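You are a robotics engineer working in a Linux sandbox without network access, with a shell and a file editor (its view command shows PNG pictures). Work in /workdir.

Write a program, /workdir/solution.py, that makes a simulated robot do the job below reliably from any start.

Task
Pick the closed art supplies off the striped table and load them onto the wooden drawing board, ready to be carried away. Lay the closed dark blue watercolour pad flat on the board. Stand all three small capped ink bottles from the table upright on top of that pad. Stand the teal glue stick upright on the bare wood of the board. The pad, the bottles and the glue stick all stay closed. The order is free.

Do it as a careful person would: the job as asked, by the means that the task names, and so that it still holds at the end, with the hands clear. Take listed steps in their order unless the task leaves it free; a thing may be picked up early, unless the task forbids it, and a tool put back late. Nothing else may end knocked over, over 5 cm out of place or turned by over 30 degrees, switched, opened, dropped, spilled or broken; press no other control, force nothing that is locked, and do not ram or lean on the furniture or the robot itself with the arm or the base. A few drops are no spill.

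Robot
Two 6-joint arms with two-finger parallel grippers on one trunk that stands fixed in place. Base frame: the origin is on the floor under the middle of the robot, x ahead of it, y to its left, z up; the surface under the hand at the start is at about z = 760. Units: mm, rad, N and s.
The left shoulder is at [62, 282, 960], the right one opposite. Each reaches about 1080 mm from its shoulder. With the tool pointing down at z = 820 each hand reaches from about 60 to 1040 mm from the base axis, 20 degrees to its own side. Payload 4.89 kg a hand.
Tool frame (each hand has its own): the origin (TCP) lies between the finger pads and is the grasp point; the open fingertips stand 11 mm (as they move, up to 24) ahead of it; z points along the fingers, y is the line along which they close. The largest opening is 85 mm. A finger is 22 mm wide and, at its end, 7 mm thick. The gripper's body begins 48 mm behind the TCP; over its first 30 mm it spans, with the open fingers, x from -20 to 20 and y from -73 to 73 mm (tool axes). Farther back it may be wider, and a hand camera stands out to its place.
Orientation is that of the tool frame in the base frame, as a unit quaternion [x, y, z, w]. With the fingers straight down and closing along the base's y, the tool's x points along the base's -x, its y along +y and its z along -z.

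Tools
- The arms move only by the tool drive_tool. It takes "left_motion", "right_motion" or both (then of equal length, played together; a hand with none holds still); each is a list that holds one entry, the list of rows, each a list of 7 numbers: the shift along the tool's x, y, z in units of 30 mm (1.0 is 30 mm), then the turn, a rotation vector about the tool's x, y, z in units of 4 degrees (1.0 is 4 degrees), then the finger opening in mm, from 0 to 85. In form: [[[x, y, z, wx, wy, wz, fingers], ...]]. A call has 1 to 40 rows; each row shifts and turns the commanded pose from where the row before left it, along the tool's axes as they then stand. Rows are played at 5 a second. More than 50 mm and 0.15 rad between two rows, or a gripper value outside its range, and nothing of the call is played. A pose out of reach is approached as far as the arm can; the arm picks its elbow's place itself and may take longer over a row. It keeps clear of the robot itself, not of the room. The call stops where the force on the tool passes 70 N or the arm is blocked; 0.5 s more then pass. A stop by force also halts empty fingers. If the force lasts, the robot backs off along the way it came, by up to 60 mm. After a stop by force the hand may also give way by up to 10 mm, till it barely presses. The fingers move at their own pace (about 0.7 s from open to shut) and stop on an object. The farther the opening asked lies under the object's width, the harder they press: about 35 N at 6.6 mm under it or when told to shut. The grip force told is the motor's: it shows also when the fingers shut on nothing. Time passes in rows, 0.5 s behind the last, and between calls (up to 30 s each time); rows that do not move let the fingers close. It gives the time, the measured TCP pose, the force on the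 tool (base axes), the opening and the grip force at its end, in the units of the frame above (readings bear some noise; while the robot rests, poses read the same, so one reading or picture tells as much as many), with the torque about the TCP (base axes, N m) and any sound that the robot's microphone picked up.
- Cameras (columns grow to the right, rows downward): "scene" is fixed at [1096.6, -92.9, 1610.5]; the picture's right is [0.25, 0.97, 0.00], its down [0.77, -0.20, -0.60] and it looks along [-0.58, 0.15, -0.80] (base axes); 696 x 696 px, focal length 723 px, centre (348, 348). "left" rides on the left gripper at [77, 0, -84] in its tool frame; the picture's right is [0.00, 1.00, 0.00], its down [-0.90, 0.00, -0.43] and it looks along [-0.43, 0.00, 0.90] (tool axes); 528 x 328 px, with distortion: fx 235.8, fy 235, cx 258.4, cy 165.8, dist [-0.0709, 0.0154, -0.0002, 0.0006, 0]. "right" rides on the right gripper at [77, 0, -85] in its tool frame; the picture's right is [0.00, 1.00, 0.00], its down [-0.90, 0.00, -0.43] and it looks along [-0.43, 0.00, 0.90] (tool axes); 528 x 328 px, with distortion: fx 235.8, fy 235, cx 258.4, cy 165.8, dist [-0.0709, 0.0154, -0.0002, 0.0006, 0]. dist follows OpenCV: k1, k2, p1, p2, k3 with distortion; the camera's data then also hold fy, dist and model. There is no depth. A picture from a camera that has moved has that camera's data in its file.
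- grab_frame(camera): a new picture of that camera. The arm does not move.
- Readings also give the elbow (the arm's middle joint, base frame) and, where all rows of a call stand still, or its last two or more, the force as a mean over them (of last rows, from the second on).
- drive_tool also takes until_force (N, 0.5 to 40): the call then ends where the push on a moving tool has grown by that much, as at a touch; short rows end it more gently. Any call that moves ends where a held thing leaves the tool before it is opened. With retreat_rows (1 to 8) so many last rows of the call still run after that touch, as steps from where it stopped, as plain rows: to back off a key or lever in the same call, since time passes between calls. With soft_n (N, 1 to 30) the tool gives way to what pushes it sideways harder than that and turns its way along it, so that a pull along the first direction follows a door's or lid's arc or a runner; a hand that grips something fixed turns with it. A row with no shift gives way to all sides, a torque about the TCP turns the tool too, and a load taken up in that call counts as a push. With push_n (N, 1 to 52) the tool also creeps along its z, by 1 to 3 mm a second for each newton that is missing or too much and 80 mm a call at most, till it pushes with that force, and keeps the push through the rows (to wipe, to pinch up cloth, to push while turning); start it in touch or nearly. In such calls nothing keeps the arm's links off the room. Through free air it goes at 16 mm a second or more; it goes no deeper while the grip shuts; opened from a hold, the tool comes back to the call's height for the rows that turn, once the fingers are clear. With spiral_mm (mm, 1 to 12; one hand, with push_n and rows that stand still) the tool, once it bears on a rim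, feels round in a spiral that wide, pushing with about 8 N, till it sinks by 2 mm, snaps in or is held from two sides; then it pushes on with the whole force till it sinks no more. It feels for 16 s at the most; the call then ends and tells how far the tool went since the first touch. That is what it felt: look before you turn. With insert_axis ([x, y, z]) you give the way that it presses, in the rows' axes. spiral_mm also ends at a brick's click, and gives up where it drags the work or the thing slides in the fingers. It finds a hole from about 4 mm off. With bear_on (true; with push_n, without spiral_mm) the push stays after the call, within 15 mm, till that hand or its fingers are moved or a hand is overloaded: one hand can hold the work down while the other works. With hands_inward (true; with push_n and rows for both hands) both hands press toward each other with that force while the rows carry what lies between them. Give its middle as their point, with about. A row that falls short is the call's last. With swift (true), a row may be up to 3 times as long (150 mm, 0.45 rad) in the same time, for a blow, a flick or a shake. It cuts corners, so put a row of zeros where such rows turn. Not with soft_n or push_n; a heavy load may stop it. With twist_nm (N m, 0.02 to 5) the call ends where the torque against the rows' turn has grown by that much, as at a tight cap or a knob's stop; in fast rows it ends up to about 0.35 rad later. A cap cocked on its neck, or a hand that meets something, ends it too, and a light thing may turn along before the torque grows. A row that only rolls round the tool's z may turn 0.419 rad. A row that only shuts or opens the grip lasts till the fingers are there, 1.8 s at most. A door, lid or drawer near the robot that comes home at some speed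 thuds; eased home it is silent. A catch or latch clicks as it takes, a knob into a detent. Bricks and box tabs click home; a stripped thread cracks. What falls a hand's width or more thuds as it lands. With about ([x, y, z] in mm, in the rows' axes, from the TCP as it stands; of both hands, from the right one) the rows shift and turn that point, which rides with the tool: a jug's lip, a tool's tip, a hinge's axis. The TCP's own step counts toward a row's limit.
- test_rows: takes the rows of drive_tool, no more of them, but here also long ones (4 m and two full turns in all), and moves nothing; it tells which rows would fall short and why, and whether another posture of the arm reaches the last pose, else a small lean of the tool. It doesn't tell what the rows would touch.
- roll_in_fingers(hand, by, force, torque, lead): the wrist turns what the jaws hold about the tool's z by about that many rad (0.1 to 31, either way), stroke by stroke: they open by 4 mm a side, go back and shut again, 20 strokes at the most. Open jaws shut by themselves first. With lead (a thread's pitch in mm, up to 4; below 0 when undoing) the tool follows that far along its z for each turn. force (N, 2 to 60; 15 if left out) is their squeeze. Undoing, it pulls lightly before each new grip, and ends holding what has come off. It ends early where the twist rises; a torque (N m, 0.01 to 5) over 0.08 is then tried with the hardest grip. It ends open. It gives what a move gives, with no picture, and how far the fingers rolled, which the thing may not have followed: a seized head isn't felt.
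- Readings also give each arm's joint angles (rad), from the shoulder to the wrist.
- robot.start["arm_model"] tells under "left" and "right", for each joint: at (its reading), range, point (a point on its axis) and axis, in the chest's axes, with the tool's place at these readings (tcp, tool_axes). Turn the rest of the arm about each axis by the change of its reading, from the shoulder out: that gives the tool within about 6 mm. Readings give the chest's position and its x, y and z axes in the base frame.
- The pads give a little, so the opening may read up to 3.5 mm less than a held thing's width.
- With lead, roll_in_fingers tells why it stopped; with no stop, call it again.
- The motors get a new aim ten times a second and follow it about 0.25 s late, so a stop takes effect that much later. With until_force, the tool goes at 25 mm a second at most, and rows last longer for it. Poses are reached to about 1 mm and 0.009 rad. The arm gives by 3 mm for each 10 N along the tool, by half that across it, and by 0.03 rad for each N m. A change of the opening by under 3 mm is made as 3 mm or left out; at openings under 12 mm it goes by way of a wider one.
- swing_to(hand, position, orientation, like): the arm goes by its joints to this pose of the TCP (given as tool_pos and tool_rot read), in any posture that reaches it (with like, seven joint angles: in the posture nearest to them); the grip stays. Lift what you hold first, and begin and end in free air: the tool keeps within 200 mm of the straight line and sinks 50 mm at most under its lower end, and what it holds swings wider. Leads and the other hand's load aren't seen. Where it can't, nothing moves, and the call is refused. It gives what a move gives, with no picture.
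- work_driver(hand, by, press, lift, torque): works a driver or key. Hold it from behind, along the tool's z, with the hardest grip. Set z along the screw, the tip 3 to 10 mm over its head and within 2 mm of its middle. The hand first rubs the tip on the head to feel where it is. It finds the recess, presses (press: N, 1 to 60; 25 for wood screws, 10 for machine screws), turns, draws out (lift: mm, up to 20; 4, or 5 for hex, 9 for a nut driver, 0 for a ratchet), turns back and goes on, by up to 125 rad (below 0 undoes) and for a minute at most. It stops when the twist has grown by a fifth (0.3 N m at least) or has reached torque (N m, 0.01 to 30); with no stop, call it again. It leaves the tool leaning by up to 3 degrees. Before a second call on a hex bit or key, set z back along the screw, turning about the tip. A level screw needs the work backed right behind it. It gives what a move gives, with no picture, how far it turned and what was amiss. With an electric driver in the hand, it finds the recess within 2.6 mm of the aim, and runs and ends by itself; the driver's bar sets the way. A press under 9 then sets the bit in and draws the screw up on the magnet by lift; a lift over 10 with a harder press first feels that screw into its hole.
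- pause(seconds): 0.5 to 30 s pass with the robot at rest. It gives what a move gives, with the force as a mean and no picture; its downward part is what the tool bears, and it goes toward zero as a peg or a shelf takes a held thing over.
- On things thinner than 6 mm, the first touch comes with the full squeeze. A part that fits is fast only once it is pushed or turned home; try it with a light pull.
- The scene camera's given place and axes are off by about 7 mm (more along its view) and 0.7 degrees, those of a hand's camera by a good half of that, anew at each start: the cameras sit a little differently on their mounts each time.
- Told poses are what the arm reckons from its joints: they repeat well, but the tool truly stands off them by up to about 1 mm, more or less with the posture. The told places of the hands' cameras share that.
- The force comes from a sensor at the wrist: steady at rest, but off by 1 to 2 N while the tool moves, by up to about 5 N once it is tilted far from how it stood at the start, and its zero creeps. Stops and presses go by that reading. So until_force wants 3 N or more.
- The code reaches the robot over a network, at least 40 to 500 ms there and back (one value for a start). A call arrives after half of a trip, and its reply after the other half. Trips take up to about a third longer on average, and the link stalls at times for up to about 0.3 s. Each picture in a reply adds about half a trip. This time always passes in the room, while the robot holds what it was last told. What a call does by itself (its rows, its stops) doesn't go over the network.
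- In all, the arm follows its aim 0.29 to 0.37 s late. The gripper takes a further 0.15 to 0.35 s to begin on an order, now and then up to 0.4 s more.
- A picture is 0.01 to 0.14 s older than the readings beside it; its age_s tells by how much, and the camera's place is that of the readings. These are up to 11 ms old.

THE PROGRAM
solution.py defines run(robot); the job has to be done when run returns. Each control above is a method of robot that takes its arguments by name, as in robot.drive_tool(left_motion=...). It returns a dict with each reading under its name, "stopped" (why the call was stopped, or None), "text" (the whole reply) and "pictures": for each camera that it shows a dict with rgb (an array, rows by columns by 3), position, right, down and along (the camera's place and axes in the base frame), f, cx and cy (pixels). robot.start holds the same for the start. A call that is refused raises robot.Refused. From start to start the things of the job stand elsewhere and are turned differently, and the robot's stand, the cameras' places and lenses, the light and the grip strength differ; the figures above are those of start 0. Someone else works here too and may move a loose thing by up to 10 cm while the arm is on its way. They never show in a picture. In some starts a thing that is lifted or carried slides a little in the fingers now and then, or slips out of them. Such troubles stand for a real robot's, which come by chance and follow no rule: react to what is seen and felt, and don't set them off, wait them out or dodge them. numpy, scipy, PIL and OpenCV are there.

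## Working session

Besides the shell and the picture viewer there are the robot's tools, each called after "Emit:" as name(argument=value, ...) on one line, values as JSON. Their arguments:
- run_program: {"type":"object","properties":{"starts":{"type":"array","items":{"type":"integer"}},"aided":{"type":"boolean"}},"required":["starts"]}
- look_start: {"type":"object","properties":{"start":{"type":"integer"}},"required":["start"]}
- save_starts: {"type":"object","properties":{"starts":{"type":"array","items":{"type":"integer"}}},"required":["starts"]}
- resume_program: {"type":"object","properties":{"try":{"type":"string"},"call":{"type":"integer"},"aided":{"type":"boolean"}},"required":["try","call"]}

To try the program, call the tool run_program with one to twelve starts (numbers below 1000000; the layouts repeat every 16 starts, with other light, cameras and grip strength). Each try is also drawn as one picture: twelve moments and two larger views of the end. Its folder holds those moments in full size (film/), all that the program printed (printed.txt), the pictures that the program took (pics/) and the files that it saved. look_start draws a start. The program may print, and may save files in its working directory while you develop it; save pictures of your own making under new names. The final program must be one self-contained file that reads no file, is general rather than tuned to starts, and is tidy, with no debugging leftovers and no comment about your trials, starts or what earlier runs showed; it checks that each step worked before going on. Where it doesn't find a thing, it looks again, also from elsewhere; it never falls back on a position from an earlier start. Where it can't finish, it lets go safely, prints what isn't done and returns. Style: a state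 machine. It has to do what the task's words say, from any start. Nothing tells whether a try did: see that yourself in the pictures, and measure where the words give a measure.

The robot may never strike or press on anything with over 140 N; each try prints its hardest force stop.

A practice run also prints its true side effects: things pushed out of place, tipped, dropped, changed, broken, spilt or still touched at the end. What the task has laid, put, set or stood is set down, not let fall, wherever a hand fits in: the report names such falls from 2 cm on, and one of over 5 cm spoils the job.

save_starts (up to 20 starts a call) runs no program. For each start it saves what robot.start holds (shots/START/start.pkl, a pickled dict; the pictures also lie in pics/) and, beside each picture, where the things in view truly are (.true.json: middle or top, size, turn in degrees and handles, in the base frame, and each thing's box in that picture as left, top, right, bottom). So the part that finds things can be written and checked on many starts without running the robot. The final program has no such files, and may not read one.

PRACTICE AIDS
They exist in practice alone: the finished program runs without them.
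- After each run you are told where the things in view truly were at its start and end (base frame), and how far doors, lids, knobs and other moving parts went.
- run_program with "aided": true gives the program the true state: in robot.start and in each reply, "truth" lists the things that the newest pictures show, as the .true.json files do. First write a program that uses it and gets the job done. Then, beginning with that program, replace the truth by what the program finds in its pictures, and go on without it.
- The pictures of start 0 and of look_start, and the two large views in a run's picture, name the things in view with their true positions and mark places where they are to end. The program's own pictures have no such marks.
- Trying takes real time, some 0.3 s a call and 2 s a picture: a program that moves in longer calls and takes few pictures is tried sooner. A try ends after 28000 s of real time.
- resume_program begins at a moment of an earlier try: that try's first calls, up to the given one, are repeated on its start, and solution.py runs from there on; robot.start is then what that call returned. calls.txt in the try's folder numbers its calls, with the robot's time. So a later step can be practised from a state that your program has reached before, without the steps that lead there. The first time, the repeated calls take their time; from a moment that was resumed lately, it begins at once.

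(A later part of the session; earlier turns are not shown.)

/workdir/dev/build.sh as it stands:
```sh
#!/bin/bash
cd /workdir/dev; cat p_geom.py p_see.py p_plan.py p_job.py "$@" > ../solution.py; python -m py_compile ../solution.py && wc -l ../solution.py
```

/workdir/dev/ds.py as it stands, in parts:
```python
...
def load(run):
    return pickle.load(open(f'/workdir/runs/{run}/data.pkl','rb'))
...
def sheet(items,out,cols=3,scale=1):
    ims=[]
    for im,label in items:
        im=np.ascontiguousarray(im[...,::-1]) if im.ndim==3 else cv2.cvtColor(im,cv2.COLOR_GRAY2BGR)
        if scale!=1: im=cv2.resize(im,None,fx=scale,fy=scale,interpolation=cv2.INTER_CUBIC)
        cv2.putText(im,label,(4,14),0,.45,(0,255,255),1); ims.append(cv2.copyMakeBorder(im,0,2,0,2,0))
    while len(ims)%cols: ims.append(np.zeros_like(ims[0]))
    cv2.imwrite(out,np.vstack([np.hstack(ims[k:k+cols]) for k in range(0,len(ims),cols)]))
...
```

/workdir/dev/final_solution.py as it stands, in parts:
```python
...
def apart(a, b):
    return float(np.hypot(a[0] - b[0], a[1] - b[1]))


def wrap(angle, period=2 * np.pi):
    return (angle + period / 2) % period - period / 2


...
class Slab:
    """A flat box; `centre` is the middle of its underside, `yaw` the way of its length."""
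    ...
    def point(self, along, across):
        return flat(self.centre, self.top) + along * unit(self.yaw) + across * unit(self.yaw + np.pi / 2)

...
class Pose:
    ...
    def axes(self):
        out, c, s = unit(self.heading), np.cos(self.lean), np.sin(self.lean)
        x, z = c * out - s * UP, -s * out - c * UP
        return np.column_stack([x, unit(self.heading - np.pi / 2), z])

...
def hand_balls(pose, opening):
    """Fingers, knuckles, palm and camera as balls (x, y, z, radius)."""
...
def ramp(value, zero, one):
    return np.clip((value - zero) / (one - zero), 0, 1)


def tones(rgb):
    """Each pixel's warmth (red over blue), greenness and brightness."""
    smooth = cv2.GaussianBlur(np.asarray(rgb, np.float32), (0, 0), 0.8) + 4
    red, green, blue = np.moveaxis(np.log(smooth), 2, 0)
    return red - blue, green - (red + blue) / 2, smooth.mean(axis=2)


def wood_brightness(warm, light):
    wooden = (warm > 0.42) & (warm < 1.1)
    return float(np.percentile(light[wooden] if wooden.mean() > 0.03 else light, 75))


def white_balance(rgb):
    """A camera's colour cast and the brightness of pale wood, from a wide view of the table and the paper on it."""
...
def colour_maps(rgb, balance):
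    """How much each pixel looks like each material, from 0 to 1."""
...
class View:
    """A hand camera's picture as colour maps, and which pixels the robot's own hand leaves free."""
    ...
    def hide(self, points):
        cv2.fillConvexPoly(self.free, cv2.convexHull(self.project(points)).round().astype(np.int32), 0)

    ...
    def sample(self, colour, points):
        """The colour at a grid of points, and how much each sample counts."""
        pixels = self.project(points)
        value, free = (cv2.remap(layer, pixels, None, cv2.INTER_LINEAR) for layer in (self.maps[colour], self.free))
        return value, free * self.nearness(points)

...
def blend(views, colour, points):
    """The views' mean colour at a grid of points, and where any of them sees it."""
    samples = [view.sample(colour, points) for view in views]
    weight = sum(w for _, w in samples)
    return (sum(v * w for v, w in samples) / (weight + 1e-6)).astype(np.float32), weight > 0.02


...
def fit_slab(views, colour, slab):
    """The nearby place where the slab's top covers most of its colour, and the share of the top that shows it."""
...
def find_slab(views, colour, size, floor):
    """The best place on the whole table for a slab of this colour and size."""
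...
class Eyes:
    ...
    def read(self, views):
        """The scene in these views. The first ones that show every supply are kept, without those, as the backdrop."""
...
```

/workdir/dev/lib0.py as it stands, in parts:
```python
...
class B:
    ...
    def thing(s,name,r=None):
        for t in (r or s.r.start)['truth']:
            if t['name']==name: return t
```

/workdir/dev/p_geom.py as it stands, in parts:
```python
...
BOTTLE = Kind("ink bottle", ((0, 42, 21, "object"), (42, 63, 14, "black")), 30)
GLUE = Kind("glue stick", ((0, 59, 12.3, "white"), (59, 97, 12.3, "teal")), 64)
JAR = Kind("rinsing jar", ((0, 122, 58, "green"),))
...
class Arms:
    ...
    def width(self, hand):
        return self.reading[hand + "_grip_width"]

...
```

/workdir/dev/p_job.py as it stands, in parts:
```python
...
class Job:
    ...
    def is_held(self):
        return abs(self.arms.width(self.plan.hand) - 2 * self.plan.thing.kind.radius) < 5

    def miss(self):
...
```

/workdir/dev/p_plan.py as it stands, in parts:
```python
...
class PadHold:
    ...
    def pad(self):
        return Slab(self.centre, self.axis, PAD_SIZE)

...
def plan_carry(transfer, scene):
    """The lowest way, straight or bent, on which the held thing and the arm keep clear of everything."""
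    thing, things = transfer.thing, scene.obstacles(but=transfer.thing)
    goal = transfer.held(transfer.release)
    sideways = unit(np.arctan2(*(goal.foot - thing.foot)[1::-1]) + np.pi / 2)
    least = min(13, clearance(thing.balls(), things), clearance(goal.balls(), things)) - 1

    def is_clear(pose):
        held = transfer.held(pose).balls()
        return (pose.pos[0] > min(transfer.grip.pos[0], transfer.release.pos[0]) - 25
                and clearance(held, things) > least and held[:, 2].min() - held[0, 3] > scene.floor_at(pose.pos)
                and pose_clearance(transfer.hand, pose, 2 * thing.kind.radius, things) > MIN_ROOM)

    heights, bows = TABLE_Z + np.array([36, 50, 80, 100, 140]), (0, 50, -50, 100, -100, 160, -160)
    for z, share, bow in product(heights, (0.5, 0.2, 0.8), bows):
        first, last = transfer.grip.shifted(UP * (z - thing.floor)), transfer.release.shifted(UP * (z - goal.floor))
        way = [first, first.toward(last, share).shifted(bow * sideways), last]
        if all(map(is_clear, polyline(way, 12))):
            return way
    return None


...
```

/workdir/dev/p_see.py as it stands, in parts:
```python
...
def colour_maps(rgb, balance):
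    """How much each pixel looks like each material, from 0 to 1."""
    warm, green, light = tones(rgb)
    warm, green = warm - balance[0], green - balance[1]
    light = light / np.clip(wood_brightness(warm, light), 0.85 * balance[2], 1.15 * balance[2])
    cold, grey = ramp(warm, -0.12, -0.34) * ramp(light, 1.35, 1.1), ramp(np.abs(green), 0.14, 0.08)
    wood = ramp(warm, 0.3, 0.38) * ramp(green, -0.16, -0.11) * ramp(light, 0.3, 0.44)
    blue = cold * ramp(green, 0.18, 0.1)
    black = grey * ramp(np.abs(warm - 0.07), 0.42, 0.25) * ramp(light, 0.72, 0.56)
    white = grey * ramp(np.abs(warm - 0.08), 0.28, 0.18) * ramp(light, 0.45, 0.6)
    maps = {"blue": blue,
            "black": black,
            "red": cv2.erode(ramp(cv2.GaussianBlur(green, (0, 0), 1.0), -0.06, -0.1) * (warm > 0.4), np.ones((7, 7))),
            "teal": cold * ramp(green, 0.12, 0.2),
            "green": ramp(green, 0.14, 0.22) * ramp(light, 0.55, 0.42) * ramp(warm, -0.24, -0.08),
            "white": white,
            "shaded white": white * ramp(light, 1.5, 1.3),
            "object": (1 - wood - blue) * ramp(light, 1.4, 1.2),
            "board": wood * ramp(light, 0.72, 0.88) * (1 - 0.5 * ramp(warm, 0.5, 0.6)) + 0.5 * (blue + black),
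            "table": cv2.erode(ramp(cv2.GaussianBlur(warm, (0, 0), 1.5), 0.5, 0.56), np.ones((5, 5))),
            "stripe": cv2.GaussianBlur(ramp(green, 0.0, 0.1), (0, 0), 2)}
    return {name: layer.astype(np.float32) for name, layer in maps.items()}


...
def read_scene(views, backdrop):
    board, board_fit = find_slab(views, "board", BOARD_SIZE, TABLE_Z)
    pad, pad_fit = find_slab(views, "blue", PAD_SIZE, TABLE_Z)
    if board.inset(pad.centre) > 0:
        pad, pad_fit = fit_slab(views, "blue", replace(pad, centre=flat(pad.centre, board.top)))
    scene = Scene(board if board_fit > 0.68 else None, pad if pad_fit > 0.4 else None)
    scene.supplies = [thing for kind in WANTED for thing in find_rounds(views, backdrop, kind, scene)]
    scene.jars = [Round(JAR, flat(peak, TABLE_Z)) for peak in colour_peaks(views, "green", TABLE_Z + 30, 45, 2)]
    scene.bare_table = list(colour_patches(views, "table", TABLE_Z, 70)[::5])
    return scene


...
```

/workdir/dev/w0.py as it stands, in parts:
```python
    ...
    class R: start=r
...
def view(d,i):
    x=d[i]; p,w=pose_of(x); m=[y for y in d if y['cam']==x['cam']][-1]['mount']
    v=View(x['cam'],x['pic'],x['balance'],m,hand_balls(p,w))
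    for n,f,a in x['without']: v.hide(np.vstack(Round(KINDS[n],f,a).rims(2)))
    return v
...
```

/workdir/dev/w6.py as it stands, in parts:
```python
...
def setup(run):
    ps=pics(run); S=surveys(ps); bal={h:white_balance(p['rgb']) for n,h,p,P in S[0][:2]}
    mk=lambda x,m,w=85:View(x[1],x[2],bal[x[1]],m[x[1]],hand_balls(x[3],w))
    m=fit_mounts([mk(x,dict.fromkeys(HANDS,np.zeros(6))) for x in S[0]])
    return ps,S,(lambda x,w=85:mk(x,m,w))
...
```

Emit:
resume_program(try="025_start420002", call=107, aided=true)

```text
start 420002: the program ran to its end; ended at 209 s after 1 calls; force stops 0; side effects: ink green is still touched; picture: runs/028_start420002/film.png
truly, at the start (base frame, mm): small watercolour block middle [547.0, -52.0, 765.0], turned 104.0 degrees; drawing board middle [581.0, 289.0, 763.0], turned 0.0 degrees; red ink bottle middle [570.0, -210.0, 791.0], turned -90.0 degrees; green ink bottle middle [680.0, -250.0, 791.0], turned -90.0 degrees; blue ink bottle middle [700.0, 50.0, 791.0], turned -90.0 degrees; glue stick middle [852.0, 463.0, 808.0], turned 36.0 degrees; lid middle [570.0, -210.0, 818.0], turned -90.0 degrees; lid middle [680.0, -250.0, 818.0], turned -90.0 degrees; lid middle [700.0, 50.0, 818.0], turned -90.0 degrees; small watercolour block cover middle [548.0, -52.0, 772.0], turned to -0.0 degrees (shut 0.0, open 180.0); mixing dish middle [795.0, -360.0, 767.0], turned -87.0 degrees; mixing flap middle [840.0, -165.0, 772.0], turned to 180.0 degrees (shut 0.0, open 180.0); paper towel middle [820.0, -95.0, 760.0], its own corners [[767.0, -14.0, 761.0], [740.0, -151.0, 760.0], [873.0, -177.0, 760.0], [899.0, -39.0, 761.0]], 0% lying open; flower painting middle [893.0, 80.0, 761.0], its own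 corners [[814.0, 162.0, 762.0], [825.0, -7.0, 763.0], [970.0, 0.0, 762.0], [964.0, 165.0, 762.0]], 0% lying open
truly, at the end (base frame, mm): small watercolour block middle [578.0, 336.0, 771.0], turned 84.0 degrees; drawing board middle [581.0, 293.0, 763.0], turned 0.0 degrees; red ink bottle middle [607.0, 327.0, 809.0], turned -80.0 degrees; green ink bottle middle [555.0, 234.0, 804.0], turned -55.0 degrees; blue ink bottle middle [558.0, 381.0, 809.0], turned -64.0 degrees; glue stick middle [852.0, 463.0, 808.0], turned 36.0 degrees; lid middle [563.0, 240.0, 829.0], turned -55.0 degrees; lid middle [607.0, 327.0, 836.0], turned -80.0 degrees; small watercolour block cover middle [580.0, 336.0, 778.0], turned to -0.0 degrees (shut 0.0, open 180.0); lid middle [558.0, 381.0, 836.0], turned -64.0 degrees; flower painting middle [893.0, 80.0, 761.0], its own corners [[814.0, 162.0, 762.0], [825.0, -7.0, 763.0], [970.0, 0.0, 762.0], [964.0, 165.0, 762.0]], 0% lying open; paper towel middle [820.0, -95.0, 760.0], its own corners [[767.0, -14.0, 761.0], [740.0, -151.0, 760.0], [873.0, -177.0, 760.0], [899.0, -39.0, 761.0]], 0% lying open
truly, parts that move: small watercolour block cover turns from 0 (shut) to 180 (open) degrees: -0 at the start, -0 to -0 on the way, -0 at the end; mixing flap turns from 0 (shut) to 180 (open) degrees: 180 at the start, 180 to 180 on the way, 180 at the end
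time: 208.1
left_tool_pos: [451.0, 600.5, 1100.8]
left_tool_rot: [0.004, 1.0, 0.003, 0.0]
left_force: [-0.3, 0.1, -0.2]
left_moment: [-0.01, -0.06, 0.01]
left_grip_width: 85.3
left_grip_force: 0.1
left_joint angles: [-0.747, -0.194, 0.0, 1.854, 1.663, 1.574, -0.754]
left_elbow: [5.0, 359.1, 1376.8]
right_tool_pos: [555.3, 234.5, 826.3]
right_tool_rot: [-0.371, 0.929, 0.003, 0.002]
right_force: [-0.6, -2.9, 0.7]
right_moment: [0.12, -0.12, 0.01]
right_grip_width: 41.1
right_grip_force: 18.4
right_joint angles: [0.757, 0.941, 0.0, 1.002, 1.948, 1.567, -0.002]
right_elbow: [305.0, -178.8, 1210.0]
right joints allow a turn about the tool's z of: [2.967, -2.967]
chest position: [0.0, 0.1, 960.2]
chest axes: [[1.0, 0.0001, 0.0], [-0.0001, 1.0, 0.0], [0.0, 0.0, 1.0]]
{'name': 'drawing board'}
{'name': 'red ink bottle'}
{'name': 'green ink bottle'}
{'name': 'blue ink bottle'}
{'name': 'glue stick'}
```

```bash
cd /workdir/runs; ls -d */ | wc -l; grep -l "left the tool" */log.txt | wc -l; for f in $(grep -l "left the tool" */log.txt); do echo "== $f"; grep -B3 -A4 "left the tool" $f | grep -v "round\|slab" | cut -c1-170; done | head -190
```

```text
110
9
== 018_start349/log.txt
  GRIP > CARRY w 24.8 gf 25.1 
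    STOP CARRY 226.8 stopped in row 7 (left hand): the held thing left the tool; the commanded pose is now the measured one
  CARRY > LEAVE w 17.8 gf 0.0 
SURVEY t=244 ([619, 376, 766], 86) ([584, 442, 760], 85) i[587, 326, 810] i[641, 375, 810] i[597, 429, 810] g[886, -217, 772]L125 [0.76 0.69 0.61 0.23] [0.44L 0.28]
PLAN right g[886, -217, 772]L125 h/l 126 35 -> [ 750. -240.  760.] 259 -55 z 823
== 018_start350/log.txt
  GRIP > CARRY w 42.0 gf 33.0 
    STOP CARRY 153.1 stopped in row 1 (right hand): the held thing left the tool; the commanded pose is now the measured one
  CARRY > LEAVE w 33.2 gf 0.5 
SURVEY t=165 ([590, 312, 766], 99) ([633, 322, 760], 9) i[617, 317, 810] i[556, 359, 810] i[678, -297, 792] g[977, 273, 808] [0.75 0.68 0.62 0.40] [0.77 0.18]
PLAN right i[678, -297, 792] h/l 179 0 -> [573.  257.1 778.5] 224 0 z 826
== 019_start401/log.txt
  GRIP_PAD > CARRY_PAD gap 203.5 [ 0.  20.4  3.2] [  0.7 -20.8  -0.1]
  CARRY_PAD > LAY_PAD gap 203.2 [ 0.  18.1  0.1] [  0.7 -17.5  -0.8]
  LAY_PAD > LEAVE_PAD gap 203.4 [ 1.1 20.  -0.1] [ -3.2 -21.2  13.1]
    STOP LEAVE_PAD 88.8 stopped in row 4 (right hand): the held thing left the tool; the commanded pose is now the measured one
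SURVEY t=102 ([537, 223, 766], 87) ([542, 287, 760], 87) i[651, -1, 792] i[522, -261, 792] i[630, -301, 792] g[783, 173, 808] [0.74 0.67 0.66 0.11] [0.74]
PLAN right i[651, -1, 792] h/l 205 0 -> [513.7 276.3 778.5] 228 0 z 826
== 019_start402/log.txt
  GRIP > CARRY w 41.2 gf 18.0 
    STOP CARRY 185.7 stopped in row 8 (left hand): the held thing left the tool; the commanded pose is now the measured one
  INJECT drop ink bottle row 10 of 22 [581.8 -32.7 826. ]
  CARRY > LEAVE w 34.9 gf 0.1 
SURVEY t=203 ([579, 290, 766], 91) ([580, 290, 760], 0) i[559, -56, 781]L128 i[679, -251, 792] i[551, 343, 810] g[850, 464, 808] [0.66L 0.62 0.57] [0.75]
PLAN left i[559, -56, 781]L128 h/l 129 35 -> [500. -90. 760.] 187 -55 z 822
== 020_start512/log.txt
  GRIP > CARRY w 24.9 gf 24.2 
    STOP CARRY 228.5 stopped in row 6 (left hand): the held thing left the tool; the commanded pose is now the measured one
  CARRY > LEAVE w 17.1 gf 0.0 
SURVEY t=245 ([649, 198, 766], 85) ([654, 260, 760], 85) i[629, 253, 810] i[676, 197, 810] i[619, 150, 810] g[781, 335, 814] [0.71 0.70 0.68 0.21] [0.72]
== 020_start521/log.txt
  GRIP > CARRY w 42.0 gf 34.3 
    STOP CARRY 153.5 stopped in row 5 (right hand): the held thing left the tool; the commanded pose is now the measured one
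  CARRY > LEAVE w 34.8 gf 0.1 
SURVEY t=167 ([577, 182, 766], 92) ([576, 184, 760], 2) i[549, 234, 810] i[534, -151, 792] i[630, -299, 792] g[828, 244, 808] [0.74 0.70 0.63 0.06] [0.76]
PLAN right i[534, -151, 792] h/l 195 0 -> [603.  183.4 778.5] 159 0 z 826
--
  GRIP > CARRY w 42.0 gf 35.2 
    STOP CARRY 217.9 stopped in row 1 (right hand): the held thing left the tool; the commanded pose is now the measured one
  CARRY > LEAVE w 32.4 gf 0.1 
SURVEY t=231 ([577, 182, 766], 92) ([576, 184, 760], 2) i[604, 182, 810] i[549, 234, 810] i[638, -290, 792] g[828, 244, 808] [0.77 0.72 0.58 0.06] [0.75]
PLAN right i[638, -290, 792] h/l 180 0 -> [552.8 129.6 778.5] 218 0 z 826
== 021_start214/log.txt
  GRIP > CARRY w 41.6 gf 25.8 
    STOP CARRY 78.8 stopped in row 4 (left hand): the held thing left the tool; the commanded pose is now the measured one
  CARRY > LEAVE w 35.2 gf 0.1 
SURVEY t=92 ([586, 224, 766], 80) ([596, 288, 760], 80) i[648, 52, 792] i[520, -210, 792] i[628, -250, 792] g[867, 233, 808] [0.72 0.66 0.64 0.10] [0.74]
PLAN left i[648, 52, 792] h/l 159 0 -> [568.7 280.2 778.5] 179 0 z 826
--
  GRIP > CARRY w 41.6 gf 25.5 
    STOP CARRY 173.5 stopped in row 6 (right hand): the held thing left the tool; the commanded pose is now the measured one
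  CARRY > LEAVE w 35.2 gf 0.2 
SURVEY t=185 ([586, 224, 766], 80) ([596, 288, 760], 80) i[572, 281, 810] i[608, -130, 792] i[612, 218, 810] g[867, 233, 808] [0.78 0.70 0.64 0.09] [0.74]
PLAN right i[608, -130, 792] h/l 195 0 -> [551.1 177.7 778.5] 221 0 z 826
== 021_start242/log.txt
  GRIP > CARRY w 42.1 gf 31.7 
    STOP CARRY 167.3 stopped in row 5 (right hand): the held thing left the tool; the commanded pose is now the measured one
  CARRY > LEAVE w 35.1 gf 0.2 
SURVEY t=184 ([581, 287, 766], 91) ([581, 288, 760], 0) i[606, 288, 810] i[656, -145, 792] i[554, 338, 810] g[853, 463, 808] [0.78 0.70 0.69 0.12] [0.76]
PLAN right i[656, -145, 792] h/l 193 0 -> [555.7 234.6 778.5] 223 0 z 826
== 022_start622/log.txt
  GRIP > CARRY w 42.2 gf 29.5 
    STOP CARRY 97.0 stopped in row 6 (left hand): the held thing left the tool; the commanded pose is now the measured one
  CARRY > LEAVE w 33.7 gf 0.7 
SURVEY t=113 ([588, 314, 766], 99) ([632, 322, 760], 9) i[569, -261, 792] i[671, 114, 792] i[678, -302, 792] g[977, 274, 808] [0.70 0.69 0.67 0.01] [0.76]
PLAN left i[671, 114, 792] h/l 165 0 -> [554.8 361.4 778.5] 189 0 z 826
```

```bash
cd /workdir/runs; grep -h "SET_DOWN >" */log.txt | awk '{for(i=1;i<=NF;i++) if($i=="dz") print int($(i+1)+100.5)-100, ($5>32?"bottle":"glue")}' | sort -k2,2 -k1,1n | uniq -c | awk '{printf "%s:%s x%s  ", $3,$2,$1} END{print ""}'; grep -h "CARRY >" */log.txt | grep -v PAD | awk '{print $3, int($5+0.5), int($7/4)*4}' | sort | uniq -c
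```

```text
bottle:-2 x1  bottle:-1 x26  bottle:0 x129  bottle:1 x23  bottle:2 x1  bottle:3 x3  bottle:4 x1  bottle:5 x1  bottle:6 x1  bottle:7 x3  bottle:8 x1  glue:-3 x1  glue:-2 x4  glue:-1 x9  glue:0 x31  glue:1 x16  glue:2 x2  glue:3 x4  glue:7 x1  glue:36 x1  
      1 LEAVE 17 0
      1 LEAVE 18 0
      4 LEAVE 31 0
      5 LEAVE 32 0
      1 LEAVE 33 0
      1 LEAVE 34 0
      7 LEAVE 35 0
      3 LEAVE 36 0
      3 LEAVE 53 0
      1 LEAVE 54 0
      2 PUT_BACK 25 20
      1 PUT_BACK 41 20
      1 PUT_BACK 42 20
      2 SET_DOWN 24 16
      9 SET_DOWN 24 20
      3 SET_DOWN 24 24
      2 SET_DOWN 24 28
      1 SET_DOWN 24 32
      1 SET_DOWN 24 36
      2 SET_DOWN 25 12
     12 SET_DOWN 25 16
     17 SET_DOWN 25 20
      6 SET_DOWN 25 24
      5 SET_DOWN 25 28
      3 SET_DOWN 25 32
      2 SET_DOWN 25 36
      1 SET_DOWN 25 40
      1 SET_DOWN 25 44
      6 SET_DOWN 41 16
     10 SET_DOWN 41 20
     10 SET_DOWN 41 24
      2 SET_DOWN 41 28
      2 SET_DOWN 41 32
      1 SET_DOWN 41 40
      7 SET_DOWN 42 12
     26 SET_DOWN 42 16
     46 SET_DOWN 42 20
     39 SET_DOWN 42 24
     14 SET_DOWN 42 28
     11 SET_DOWN 42 32
     10 SET_DOWN 42 36
      2 SET_DOWN 42 40
```

```bash
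cd /workdir/runs; grep -h "slab CARRY board" */log.txt | awk '{print $4}' | sort -n | uniq -c | awk '{printf "%s x%s  ", $2,$1} END{print ""}'; grep -h "slab CARRY blue" */log.txt | awk '{print $4}' | sort -n | uniq -c | awk '{printf "%s x%s  ", $2,$1} END{print ""}'; cat ../dev/w0.py; cat ../dev/ds.py; ls 025_start500010/pics | head -20; ls -d 02[015]_*
```

```text
0.75 x4  0.76 x2  0.77 x2  0.78 x5  0.79 x4  0.80 x1  0.81 x2  0.82 x2  0.83 x2  0.84 x2  0.85 x3  0.86 x1  0.87 x3  0.88 x3  0.89 x4  0.90 x4  0.91 x3  0.93 x1  0.94 x3  0.95 x2  0.96 x1  0.97 x2  
0.87 x1  0.89 x2  0.90 x5  0.91 x11  0.92 x18  0.93 x26  0.94 x16  0.95 x16  0.96 x23  0.97 x17  0.98 x21  0.99 x19  1.00 x1  
for f in ('p_geom','p_see','p_plan'): exec(open(f'/workdir/dev/{f}.py').read())
from ds import *
import time
np.set_printoptions(precision=2,suppress=True,linewidth=170)
KINDS={k.name:k for k in (BOTTLE,GLUE,JAR)}
def pose_of(x):
    r=x['reading']; h=x['cam']
    class R: start=r
    return Arms(R).pose(h), r[h+'_grip_width']
def groups(d):
    """surveys as index lists"""
    out=[];cur=[]
    for i,x in enumerate(d):
        if x['tag'] in('SURVEY','CALIBRATE'):
            if cur and apart(x['reading']['left_tool_pos'],[680,230])<8 and x['cam']=='left': out.append(cur); cur=[]
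            cur.append(i)
        elif cur: out.append(cur); cur=[]
    return out+[cur]*bool(cur)
def view(d,i):
    x=d[i]; p,w=pose_of(x); m=[y for y in d if y['cam']==x['cam']][-1]['mount']
    v=View(x['cam'],x['pic'],x['balance'],m,hand_balls(p,w))
    for n,f,a in x['without']: v.hide(np.vstack(Round(KINDS[n],f,a).rims(2)))
    return v
def paint(V):
    m=V.maps; cols=dict(blue=(0,0,255),teal=(0,255,255),green=(0,255,0),black=(255,0,0),white=(255,255,255))
    im=sum(m[k][...,None]*np.array(c) for k,c in cols.items())
    return (np.clip(im,0,255)*(0.35+0.65*V.free[...,None])).astype(np.uint8)
def crop(im,c,r=45):
    c=np.round(c).astype(int); im=cv2.copyMakeBorder(im,r,r,r,r,0); c=np.clip(c,0,[527,327]); return im[c[1]:c[1]+2*r,c[0]:c[0]+2*r]
import pickle,glob,cv2,numpy as np
def load(run):
    return pickle.load(open(f'/workdir/runs/{run}/data.pkl','rb'))
RUNS=['007_start0']+[f'010_start{s}' for s in (3,5,10,13,22,24)]
def sheet(items,out,cols=3,scale=1):
    ims=[]
    for im,label in items:
        im=np.ascontiguousarray(im[...,::-1]) if im.ndim==3 else cv2.cvtColor(im,cv2.COLOR_GRAY2BGR)
        if scale!=1: im=cv2.resize(im,None,fx=scale,fy=scale,interpolation=cv2.INTER_CUBIC)
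        cv2.putText(im,label,(4,14),0,.45,(0,255,255),1); ims.append(cv2.copyMakeBorder(im,0,2,0,2,0))
    while len(ims)%cols: ims.append(np.zeros_like(ims[0]))
    cv2.imwrite(out,np.vstack([np.hstack(ims[k:k+cols]) for k in range(0,len(ims),cols)]))
SURV=[f'011_start{s}' for s in (96,97,98,100,102,103,104,105,107,108,110,111)]
CAL=[f'012_start{s}' for s in (112,115,117,119,120,122,125,126)]
000_left.json
000_left.png
000_right.json
000_right.png
000_scene.json
000_scene.png
002_left.json
002_left.png
003_right.json
003_right.png
006_left.json
006_left.png
007_right.json
007_right.png
009_left.json
009_left.png
010_right.json
010_right.png
013_left.json
013_left.png
020_start512
020_start513
020_start515
020_start517
020_start519
020_start520
020_start521
020_start522
020_start523
020_start525
020_start526
020_start527
021_start202
021_start203
021_start214
021_start215
021_start219
021_start227
021_start229
021_start239
021_start242
021_start244
021_start250
021_start255
025_start400000
025_start410001
025_start420002
025_start430003
025_start440004
025_start450005
025_start460006
025_start470007
025_start480008
025_start490009
025_start500010
025_start510011
```

```bash
cd /workdir/dev; cat > w7.py <<'EOF'
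import sys
src=open('w6.py').read().split("if __name__")[0]; exec(src)
from multiprocessing import Pool
def one(run):
    cv2.setNumThreads(1)
    ps,S,V=setup(run); out=[]
    for s in (S[0],S[-1]):
        vs=[V(x) for x in s]; b,bf=find_slab(vs,'board',BOARD_SIZE,TABLE_Z)
        for v in vs: v.hide(np.array([b.point(a*185,c*140) for a in(-1,1) for c in(-1,1)]))
        f,ff=find_slab(vs,'board',BOARD_SIZE,TABLE_Z)
        out.append('%.2f/%.2f'%(bf,ff))
    return run,out
if __name__=='__main__':
    runs=sorted(os.path.basename(r) for r in glob.glob('/workdir/runs/02[015]_*'))
    with Pool(4) as p:
        for r,o in p.imap(one,runs): print(r,*o,flush=True)
EOF
nproc; timeout 550 python w7.py
```

```text
2
020_start512 0.95/0.50 0.78/0.57
020_start513 0.95/0.50 0.77/0.50
020_start515 0.91/0.59 0.76/0.51
020_start517 0.87/0.50 0.74/0.50
020_start519 0.96/0.50 0.78/0.50
020_start520 0.91/0.50 0.76/0.50
020_start521 0.95/0.45 0.78/0.64
020_start522 0.91/0.50 0.73/0.50
020_start523 0.95/0.50 0.78/0.50
020_start525 0.95/0.50 0.76/0.50
020_start526 0.97/0.50 0.79/0.50
020_start527 0.94/0.71 0.75/0.67
021_start202 0.93/0.50 0.75/0.50
021_start203 0.97/0.50 0.78/0.60
021_start214 0.95/0.50 0.78/0.50
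021_start215 0.96/0.50 0.78/0.50
021_start219 0.95/0.50 0.78/0.50
021_start227 0.96/0.50 0.78/0.50
021_start229 0.95/0.50 0.77/0.50
021_start239 0.85/0.50 0.69/0.50
021_start242 0.88/0.50 0.74/0.50
021_start244 0.96/0.50 0.76/0.50
021_start250 0.93/0.50 0.74/0.50
021_start255 0.93/0.60 0.76/0.57
025_start400000 0.94/0.50 0.77/0.50
025_start410001 0.88/0.50 0.71/0.50
025_start420002 0.92/0.50 0.75/0.50
025_start430003 0.96/0.50 0.79/0.54
025_start440004 0.96/0.50 0.78/0.50
025_start450005 0.95/0.50 0.77/0.50
025_start460006 0.97/0.50 0.79/0.50
025_start470007 0.97/0.45 0.78/0.57
025_start480008 0.95/0.50 0.78/0.50
025_start490009 0.92/0.33 0.76/0.50
025_start500010 0.82/0.50 0.67/0.50
025_start510011 0.91/0.50 0.76/0.50
```

```bash
cd /workdir/dev; cat > w8.py <<'EOF'
import sys
src=open('w6.py').read().split("if __name__")[0]; exec(src)
ps,S,V=setup(sys.argv[1]); items=[]
for x in (S[-1][0],S[-1][2],S[-1][4]):
    v=V(x); items.append((x[2]['rgb'],str(x[0])))
for x in (S[-1][0],S[-1][2],S[-1][4]):
    v=V(x); items.append(((np.clip(v.maps['board'],0,1)*255).astype(np.uint8),'board'))
sheet(items,'/workdir/pics/board.png')
EOF
python w8.py 025_start500010
```

```text
(no output)
```

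View /workdir/pics/board.png

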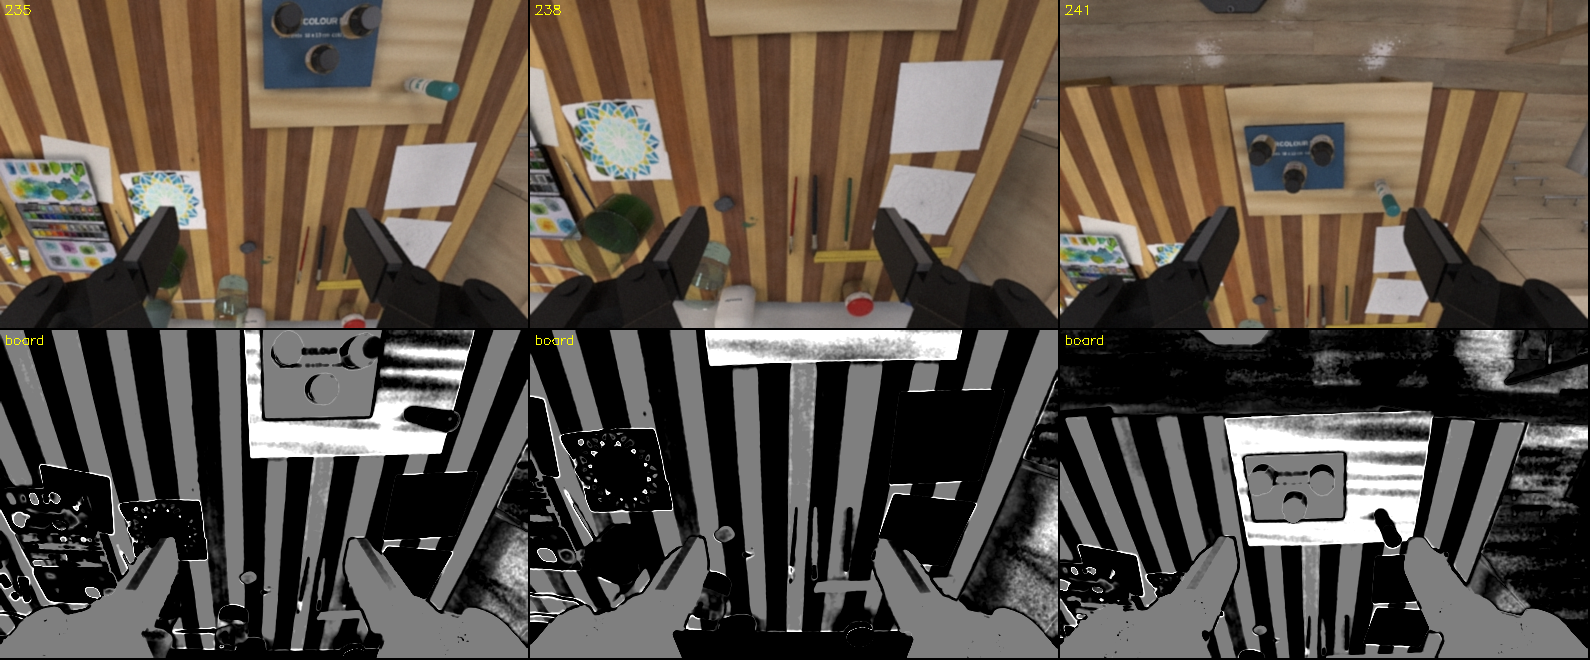

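```bash
cd /workdir/dev; cat > w7.py <<'EOF'
import sys
src=open('w6.py').read().split("if __name__")[0]; exec(src)
from multiprocessing import Pool
def one(run):
    cv2.setNumThreads(1)
    ps,S,V=setup(run)
    sv=[[(x,V(x)) for x in s] for s in (S[0],S[-1])]
    b,bf=find_slab([v for _,v in sv[0]],'board',BOARD_SIZE,TABLE_Z)
    bal={h:white_balance(p['rgb']) for n,h,p,P in S[0][:2]}
    data=[[(x[1],x[2],bal[x[1]],np.r_[(v.position-v.told[0])@v.told[1:].T,Rotation.from_matrix(v.axes@np.linalg.inv(v.told[1:])).as_rotvec()],hand_balls(x[3],85)) for x,v in s] for s in sv]
    pickle.dump((data,b.centre,b.yaw),open(f'/tmp/sv_{run}.pkl','wb'))
    W=[];L=[];FW=[];FL=[]
    a,c=np.meshgrid(np.linspace(-170,170,40),np.linspace(-125,125,40)); P=b.point(a[...,None],c[...,None])
    fx,fy=np.meshgrid(np.linspace(260,370,20),np.linspace(-600,700,60)); F=np.stack([fx,fy,fx*0+760],-1)
    for x,v in sv[0][:6]:
        warm,green,light=tones(x[2]['rgb']); B=bal[x[1]]; warm=warm-B[0]
        light=light/np.clip(wood_brightness(warm,light),.85*B[2],1.15*B[2])
        v.maps['w']=warm.astype(np.float32); v.maps['l']=light.astype(np.float32)
        w,k=v.sample('w',P); l,_=v.sample('l',P); W+=list(w[k>.1]); L+=list(l[k>.1])
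        w,k=v.sample('w',F); l,_=v.sample('l',F); FW+=list(w[k>.1]); FL+=list(l[k>.1])
    f=lambda z:np.percentile(z,[5,50,95]).round(2)
    return run,[f(W),f(L),'floor',f(FW),f(FL),'%.2f'%bf]
if __name__=='__main__':
    runs=sorted(os.path.basename(r) for r in glob.glob('/workdir/runs/02[015]_*'))
    with Pool(2) as p:
        for r,o in p.imap(one,runs): print(r[:3],r[9:],*o,flush=True)
EOF
timeout 570 python w7.py
```

```text
020 512 [0.36 0.43 0.51] [1.04 1.16 1.28] floor [0.22 0.32 0.4 ] [0.65 0.87 1.01] 0.95
020 513 [0.36 0.42 0.5 ] [1.   1.17 1.32] floor [0.2  0.31 0.39] [0.64 0.81 0.94] 0.95
020 515 [0.34 0.4  0.49] [1.07 1.2  1.34] floor [0.22 0.33 0.4 ] [0.68 0.85 0.96] 0.91
020 517 [0.34 0.41 0.5 ] [1.   1.15 1.29] floor [0.25 0.33 0.4 ] [0.58 0.79 0.92] 0.87
020 519 [0.36 0.42 0.5 ] [1.03 1.17 1.36] floor [0.22 0.32 0.38] [0.59 0.83 0.95] 0.96
020 520 [0.35 0.41 0.49] [1.   1.14 1.31] floor [0.2  0.29 0.37] [0.63 0.84 0.97] 0.91
020 521 [0.37 0.44 0.52] [0.95 1.1  1.29] floor [0.21 0.33 0.4 ] [0.49 0.78 0.89] 0.95
020 522 [0.34 0.41 0.49] [1.03 1.17 1.3 ] floor [0.18 0.29 0.36] [0.56 0.81 0.94] 0.91
020 523 [0.36 0.42 0.5 ] [0.98 1.15 1.33] floor [0.2  0.31 0.38] [0.53 0.84 0.94] 0.95
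020 525 [0.35 0.41 0.49] [1.03 1.17 1.31] floor [0.22 0.3  0.37] [0.61 0.78 0.92] 0.95
020 526 [0.37 0.43 0.51] [1.   1.14 1.28] floor [0.24 0.32 0.4 ] [0.6  0.75 0.9 ] 0.97
020 527 [0.34 0.42 0.5 ] [1.05 1.18 1.32] floor [0.26 0.34 0.39] [0.72 0.92 1.11] 0.94
021 202 [0.35 0.42 0.5 ] [1.03 1.17 1.32] floor [0.23 0.31 0.37] [0.63 0.83 0.96] 0.93
021 203 [0.38 0.43 0.52] [0.96 1.12 1.3 ] floor [0.24 0.33 0.42] [0.59 0.82 0.95] 0.97
021 214 [0.36 0.42 0.5 ] [1.04 1.19 1.38] floor [0.22 0.32 0.39] [0.59 0.82 0.95] 0.95
021 215 [0.36 0.42 0.51] [1.05 1.18 1.35] floor [0.16 0.32 0.4 ] [0.41 0.76 0.93] 0.96
021 219 [0.36 0.42 0.51] [0.98 1.14 1.37] floor [0.2  0.31 0.38] [0.61 0.89 1.08] 0.95
021 227 [0.36 0.42 0.5 ] [1.02 1.17 1.31] floor [0.21 0.31 0.39] [0.65 0.78 0.91] 0.96
021 229 [0.36 0.42 0.5 ] [1.02 1.16 1.32] floor [0.2  0.3  0.38] [0.64 0.83 0.94] 0.95
021 239 [0.33 0.4  0.48] [1.01 1.16 1.32] floor [0.18 0.28 0.35] [0.54 0.86 1.  ] 0.85
021 242 [0.34 0.4  0.48] [1.06 1.19 1.31] floor [0.23 0.32 0.39] [0.62 0.8  0.94] 0.88
021 244 [0.37 0.43 0.51] [0.99 1.12 1.27] floor [0.21 0.31 0.36] [0.65 0.85 0.99] 0.96
021 250 [0.35 0.42 0.5 ] [1.03 1.17 1.31] floor [0.23 0.31 0.38] [0.64 0.82 0.95] 0.93
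021 255 [0.35 0.42 0.49] [1.   1.14 1.27] floor [0.22 0.33 0.4 ] [0.6  0.8  0.92] 0.93
025 400000 [0.36 0.43 0.5 ] [0.97 1.12 1.28] floor [0.2  0.27 0.35] [0.61 0.82 0.95] 0.94
025 410001 [0.34 0.4  0.48] [1.   1.17 1.33] floor [0.21 0.27 0.34] [0.65 0.84 0.93] 0.88
025 420002 [0.34 0.41 0.49] [1.05 1.21 1.35] floor [0.21 0.29 0.36] [0.58 0.82 0.99] 0.92
025 430003 [0.37 0.42 0.5 ] [1.01 1.15 1.3 ] floor [0.23 0.32 0.4 ] [0.67 0.79 0.93] 0.96
025 440004 [0.37 0.43 0.51] [1.04 1.17 1.3 ] floor [0.23 0.31 0.38] [0.64 0.81 0.94] 0.96
025 450005 [0.37 0.43 0.51] [0.98 1.13 1.31] floor [0.16 0.32 0.4 ] [0.5  0.83 0.97] 0.95
025 460006 [0.37 0.43 0.51] [0.99 1.17 1.34] floor [0.23 0.32 0.39] [0.63 0.81 0.93] 0.97
025 470007 [0.37 0.43 0.51] [0.98 1.12 1.3 ] floor [0.23 0.32 0.39] [0.61 0.82 0.99] 0.97
025 480008 [0.37 0.43 0.5 ] [1.   1.14 1.3 ] floor [0.23 0.31 0.38] [0.63 0.81 0.95] 0.95
025 490009 [0.36 0.43 0.51] [0.88 1.08 1.34] floor [0.21 0.31 0.37] [0.58 0.82 0.97] 0.92
025 500010 [0.31 0.39 0.47] [1.05 1.18 1.3 ] floor [0.17 0.29 0.36] [0.48 0.8  0.93] 0.82
025 510011 [0.35 0.41 0.49] [0.98 1.14 1.33] floor [0.17 0.3  0.38] [0.58 0.86 0.98] 0.91
```

```bash
cd /workdir/dev; cat > w9.py <<'EOF'
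import sys
exec(open('w0.py').read())
from multiprocessing import Pool
def variants(rgb,balance):
    warm, green, light = tones(rgb)
    warm, green = warm - balance[0], green - balance[1]
    light = light / np.clip(wood_brightness(warm, light), 0.85 * balance[2], 1.15 * balance[2])
    m=colour_maps(rgb,balance); n=0.5*(m['blue']+m['black']); g=ramp(green,-0.16,-0.11); h=(1 - 0.5 * ramp(warm, 0.5, 0.6))
    return dict(old=m['board'],
      a=ramp(warm,.24,.32)*g*ramp(light,.8,.96)*h+n,
      b=ramp(warm+.25*light,.54,.62)*ramp(warm,.2,.28)*g*ramp(light,.72,.88)*h+n,
      c=ramp(warm+.4*light,.68,.76)*ramp(warm,.2,.28)*g*ramp(light,.72,.88)*h+n)
def cover(vs,c,s):
    al,ac=(np.linspace(-z/2+1,z/2-1,60) for z in s.size[:2]); v,seen=blend(vs,c,s.point(al[:,None,None],ac[None,:,None])); return ((2*v-1)*seen).mean()
def one(f):
    cv2.setNumThreads(1)
    data,c0,y0=pickle.load(open(f,'rb')); out={}
    s=data[1]; vs=[View(*x) for x in s]
    for v,x in zip(vs,s): v.maps.update({k:m.astype(np.float32) for k,m in variants(x[1],x[2]).items()})
    T={k:find_slab(vs,k,BOARD_SIZE,TABLE_Z) for k in ('old','a','b','c')}; C={k:cover(vs,k,T[k][0]) for k in T}; b=T['old'][0]
    for v in vs: v.hide(np.array([b.point(a*185,c*140) for a in(-1,1) for c in(-1,1)]))
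    for k in T:
        F=find_slab(vs,k,BOARD_SIZE,TABLE_Z); out[k]=[T[k][1],C[k],F[1],cover(vs,k,F[0]),apart(T[k][0].centre,b.centre),abs(wrap(T[k][0].yaw-b.yaw,np.pi))/DEG]
    return out
if __name__=='__main__':
    with Pool(2) as p: R=p.map(one,sorted(glob.glob('/tmp/sv_*.pkl')))
    for k in R[0]:
        A=np.array([r[k] for r in R]); print(k,'fit min/med',A[:,0].min().round(2),np.median(A[:,0]).round(2),'cover min',A[:,1].min().round(2),'false fit max',A[:,2].max().round(2),'false cover max',A[:,3].max().round(2),'shift',A[:,4].max().round(1),A[:,5].max().round(1))
EOF
timeout 570 python w9.py
```

```text
multiprocessing.pool.RemoteTraceback: 
"""
Traceback (most recent call last):
  File "/workdir/dev/w9.py", line 19, in one
    for v,x in zip(vs,s): v.maps.update({k:m.astype(np.float32) for k,m in variants(x[1],x[2]).items()})
                                                                           ~~~~~~~~^^^^^^^^^^^
  File "/workdir/dev/w9.py", line 5, in variants
    warm, green, light = tones(rgb)
                         ~~~~~^^^^^
  File "<string>", line 27, in tones
TypeError: float() argument must be a string or a real number, not 'dict'
"""

The above exception was the direct cause of the following exception:

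Traceback (most recent call last):
  File "/workdir/dev/w9.py", line 26, in <module>
    with Pool(2) as p: R=p.map(one,sorted(glob.glob('/tmp/sv_*.pkl')))
                         ~~~~~^^^^^^^^^^^^^^^^^^^^^^^^^^^^^^^^^^^^^^^^
TypeError: float() argument must be a string or a real number, not 'dict'
```

```bash
cd /workdir/dev; sed -i "s/variants(x\[1\],x\[2\])/variants(x[1]['rgb'],x[2])/" w9.py; timeout 570 python w9.py
```

```text
old fit min/med 0.67 0.77 cover min 0.34 false fit max 0.67 false cover max 0.09 shift 0.0 0.0
a fit min/med 0.73 0.78 cover min 0.45 false fit max 0.78 false cover max 0.17 shift 3.5 0.4
b fit min/med 0.77 0.8 cover min 0.54 false fit max 0.67 false cover max 0.09 shift 1.0 0.2
c fit min/med 0.77 0.8 cover min 0.54 false fit max 0.7 false cover max 0.11 shift 1.0 0.2
```

```bash
cd /workdir/dev; grep -h "GRIP > CARRY " ../runs/*/log.txt | awk '{print int($5*2)/2}' | sort -n | uniq -c | awk '{printf "%s x%s  ", $2,$1} END{print ""}'
python - <<'EOF'
import re
def sub(f,a,b):
    s=open(f).read(); assert s.count(a)==1,(f,a); open(f,'w').write(s.replace(a,b))
sub('p_see.py','''    blue = cold * ramp(green, 0.18, 0.1)
''','''    pale = ramp(warm + light / 4, 0.54, 0.62) * ramp(warm, 0.2, 0.28) * ramp(green, -0.16, -0.11)
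    blue = cold * ramp(green, 0.18, 0.1)
''')
sub('p_see.py','"board": wood * ramp(light','"board": pale * ramp(light')
sub('p_see.py','board_fit > 0.68','board_fit > 0.65')
sub('p_geom.py','(59, 97, 12.3, "teal")), 64)','(59, 97, 12.3, "teal")), 72)')
sub('p_plan.py','''    """The lowest way, straight or bent, on which the held thing and the arm keep clear of everything."""
''','''    """The lowest way, straight or bent, on which the held thing and the arm keep clear of everything.

    Even the lowest is so high that a slipping thing leaves the fingers before its foot can catch on board or pad.
    """
''')
sub('p_plan.py','np.array([36, 50, 80, 100, 140])','np.array([48, 80, 100, 140])')
sub('p_job.py','''        return abs(self.arms.width(self.plan.hand) - 2 * self.plan.thing.kind.radius) < 5
''','''        lost = "left the tool" in (self.arms.reading["stopped"] or "")
        return not lost and abs(self.arms.width(self.plan.hand) - 2 * self.plan.thing.kind.radius) < 3.5
''')
EOF
./build.sh p_dbg.py; cat p_inj.py p_inj2.py p_inj3.py; cat t_plan2.py | head -60
```

```text
24 x18  24.5 x58  25 x8  40.5 x5  41 x23  41.5 x77  42 x96  
1299 ../solution.py


# ---- development fault injection (not part of the final program)
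_carry, _carry_pad, _inj = Job.carry, Job.carry_pad, {"n": Counter()}
def _rng(job):
    if "rng" not in _inj: _inj["rng"] = np.random.default_rng(int(job.arms.robot.start["pictures"]["left"]["rgb"].sum()))
    return _inj["rng"]
def carry(self):
    p, a, r = self.plan, self.arms, _rng(self)
    kind = p.thing.kind
    _inj["n"][kind] += 1
    if _inj["n"][kind] not in ((1,) if kind is GLUE else (2,)) or not p.thing.upright: return _carry(self)
    a.move(p.hand, p.way[0], step=12)
    path = polyline(p.way, 25); k = int(r.integers(1, len(path)))
    lean = r.choice([-1, 1]) * (10 if kind is GLUE else 42) * DEG
    path = [replace(q, lean=q.lean + lean * min(1, (i + 1) / max(k - 1, 6))) for i, q in enumerate(path)]
    rows = a.rows(p.hand, path[:k + 3] + path[k + 2:k + 3] * 2)
    for row in rows[k:]: row[6] += 18
    a.reading = a.robot.drive_tool(**{p.hand + "_motion": [rows[:40]]}); a.settle_aim(p.hand)
    log("  INJECT drop", kind.name, "row", k, "of", len(path), a.pose(p.hand).pos)
    return State.LEAVE
def carry_pad(self):
    r = _rng(self); _inj["n"]["pad"] += 1
    if _inj["n"]["pad"] > 1: return _carry_pad(self)
    k = int(r.integers(len(self.plan.way) // 3, len(self.plan.way) - 4)); log("  INJECT pad", k, "of", len(self.plan.way))
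    class H:
        def __init__(s, h, g): s.h, s.g = h, g
        def hands(s, bite): return s.h.hands(bite + s.g)
        centre = property(lambda s: s.h.centre)
    self.plan.way = [H(h, 8 * (i >= k)) for i, h in enumerate(self.plan.way)]
    return _carry_pad(self)
Job.carry, Job.carry_pad = carry, carry_pad

# ---- development fault injection (not part of the final program)
_carry, _inj = Job.carry, {"n": Counter()}
def carry(self):
    p, a = self.plan, self.arms
    r = np.random.default_rng(int(a.robot.start["pictures"]["left"]["rgb"].sum()))
    kind = p.thing.kind
    _inj["n"][kind] += 1
    if kind is not GLUE or _inj["n"][kind] != 1: return _carry(self)
    a.move(p.hand, p.way[0], step=12)
    path = polyline(p.way, 25); k = int(r.integers(1, max(2, int(0.7 * len(path)))))
    lean = r.choice([-1, 1]) * 8 * DEG
    path = [replace(q, lean=q.lean + lean * min(1, (i + 1) / 2)) for i, q in enumerate(path)]
    rows = a.rows(p.hand, path[:k + 3] + path[min(k + 2, len(path) - 1):][:1] * 2)
    for row in rows[k:]: row[6] += 14
    a.reading = a.robot.drive_tool(**{p.hand + "_motion": [rows[:40]]}); a.settle_aim(p.hand)
    log("  INJECT drop", kind.name, "row", k, "of", len(path), "lean", round(lean / DEG), a.pose(p.hand).pos)
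    return State.LEAVE
Job.carry = carry

# ---- development fault injection (not part of the final program)
_gip, _sd, _n = Job.goal_is_in_place, Job.set_down, Counter()
def goal_is_in_place(self):
    _n["g"] += 1
    return _gip(self) and _n["g"] not in (2, 6)
def set_down(self):
    _n["s"] += 1
    if _n["s"] == 4: self.plan.release = self.plan.release.shifted(20 * UP); log("  INJECT no touch")
    return _sd(self)
Job.goal_is_in_place, Job.set_down = goal_is_in_place, set_down
exec(open('t_plan.py').read().split("if __name__")[0])
rng=np.random.default_rng(0); from collections import Counter as C
mode=sys.argv[1]; bad=0; N=int(sys.argv[2]); parks=0
for k in range(N):
    sc,g=layout(k%16)
    for _ in range(500):
        d=rng.uniform(30,100)*unit(rng.uniform(0,7))
        if mode=='pad':
            p=Slab(sc.pad.centre+d,sc.pad.yaw+rng.normal()*.15,PAD_SIZE)
            if p.centre[0]>470 and sc.board.inset(np.array([p.point(a,b) for a in np.linspace(-90,90,9) for b in np.linspace(-66,66,9)])).max()<-4 and all(p.inset(t.centre)<-26 for t in sc.supplies): sc.pad=p; break
        else:
            i=rng.integers(4); t=sc.supplies[i]
            if mode=='lie':
                sc.pad=next(pad_places(sc.board,72,sc.obstacles())).pad
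                c=t.foot+(sc.pad.centre-t.foot)*rng.uniform(0,1)+d*.5; n=lying(t.kind,flat(c,sc.floor_at(c)),rng.uniform(0,7))
            else: n=Round(t.kind,t.foot+d)
            if n.centre[0]<1090 and clearance(n.balls(),sc.obstacles(but=t)+[g])>5 and (mode=='lie' or all(s.inset(n.centre)<-25 for s in sc.slabs())): sc.supplies[i]=n; break
    info='' if mode=='pad' else (n.kind.name,n.centre,round(n.yaw/DEG))
    ok,o=play(sc,g); parks+=any('PARK' in x for x in o)
    if (not ok and bad<14) or k<5: print(k%16,ok,' | '.join(o[:2]+o[-1:]),info)
    bad+=not ok
print(mode,'bad',bad,'of',N,'parks',parks)
```

```bash
cd /workdir/dev; cat > w10.py <<'EOF'
exec(open('w0.py').read())
out=[]
for r in sorted(glob.glob('/workdir/runs/02[01]_*')):
    run=r.split('/')[-1]; d=load(run)
    data,c0,y0=pickle.load(open(f'/tmp/sv_{run}.pkl','rb')); b=Slab(c0,y0,BOARD_SIZE)
    for i,x in enumerate(d):
        if x['tag']=='CARRY' and x['without'][-1][0]=='glue stick':
            s,f=fit_slab([view(d,i)],'board',b); out.append((round(float(f),2),round(apart(s.centre,b.centre))))
print(sorted(out))
EOF
python w10.py
```

```text
[(0.8, 2), (0.82, 2), (0.84, 1), (0.86, 0), (0.86, 0), (0.86, 0), (0.86, 1), (0.86, 2), (0.87, 0), (0.87, 1), (0.87, 1), (0.87, 1), (0.87, 1), (0.88, 5), (0.91, 0), (0.93, 1), (0.95, 1), (0.96, 3), (0.97, 4), (0.97, 4), (0.98, 0), (0.98, 3), (0.98, 3)]
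```

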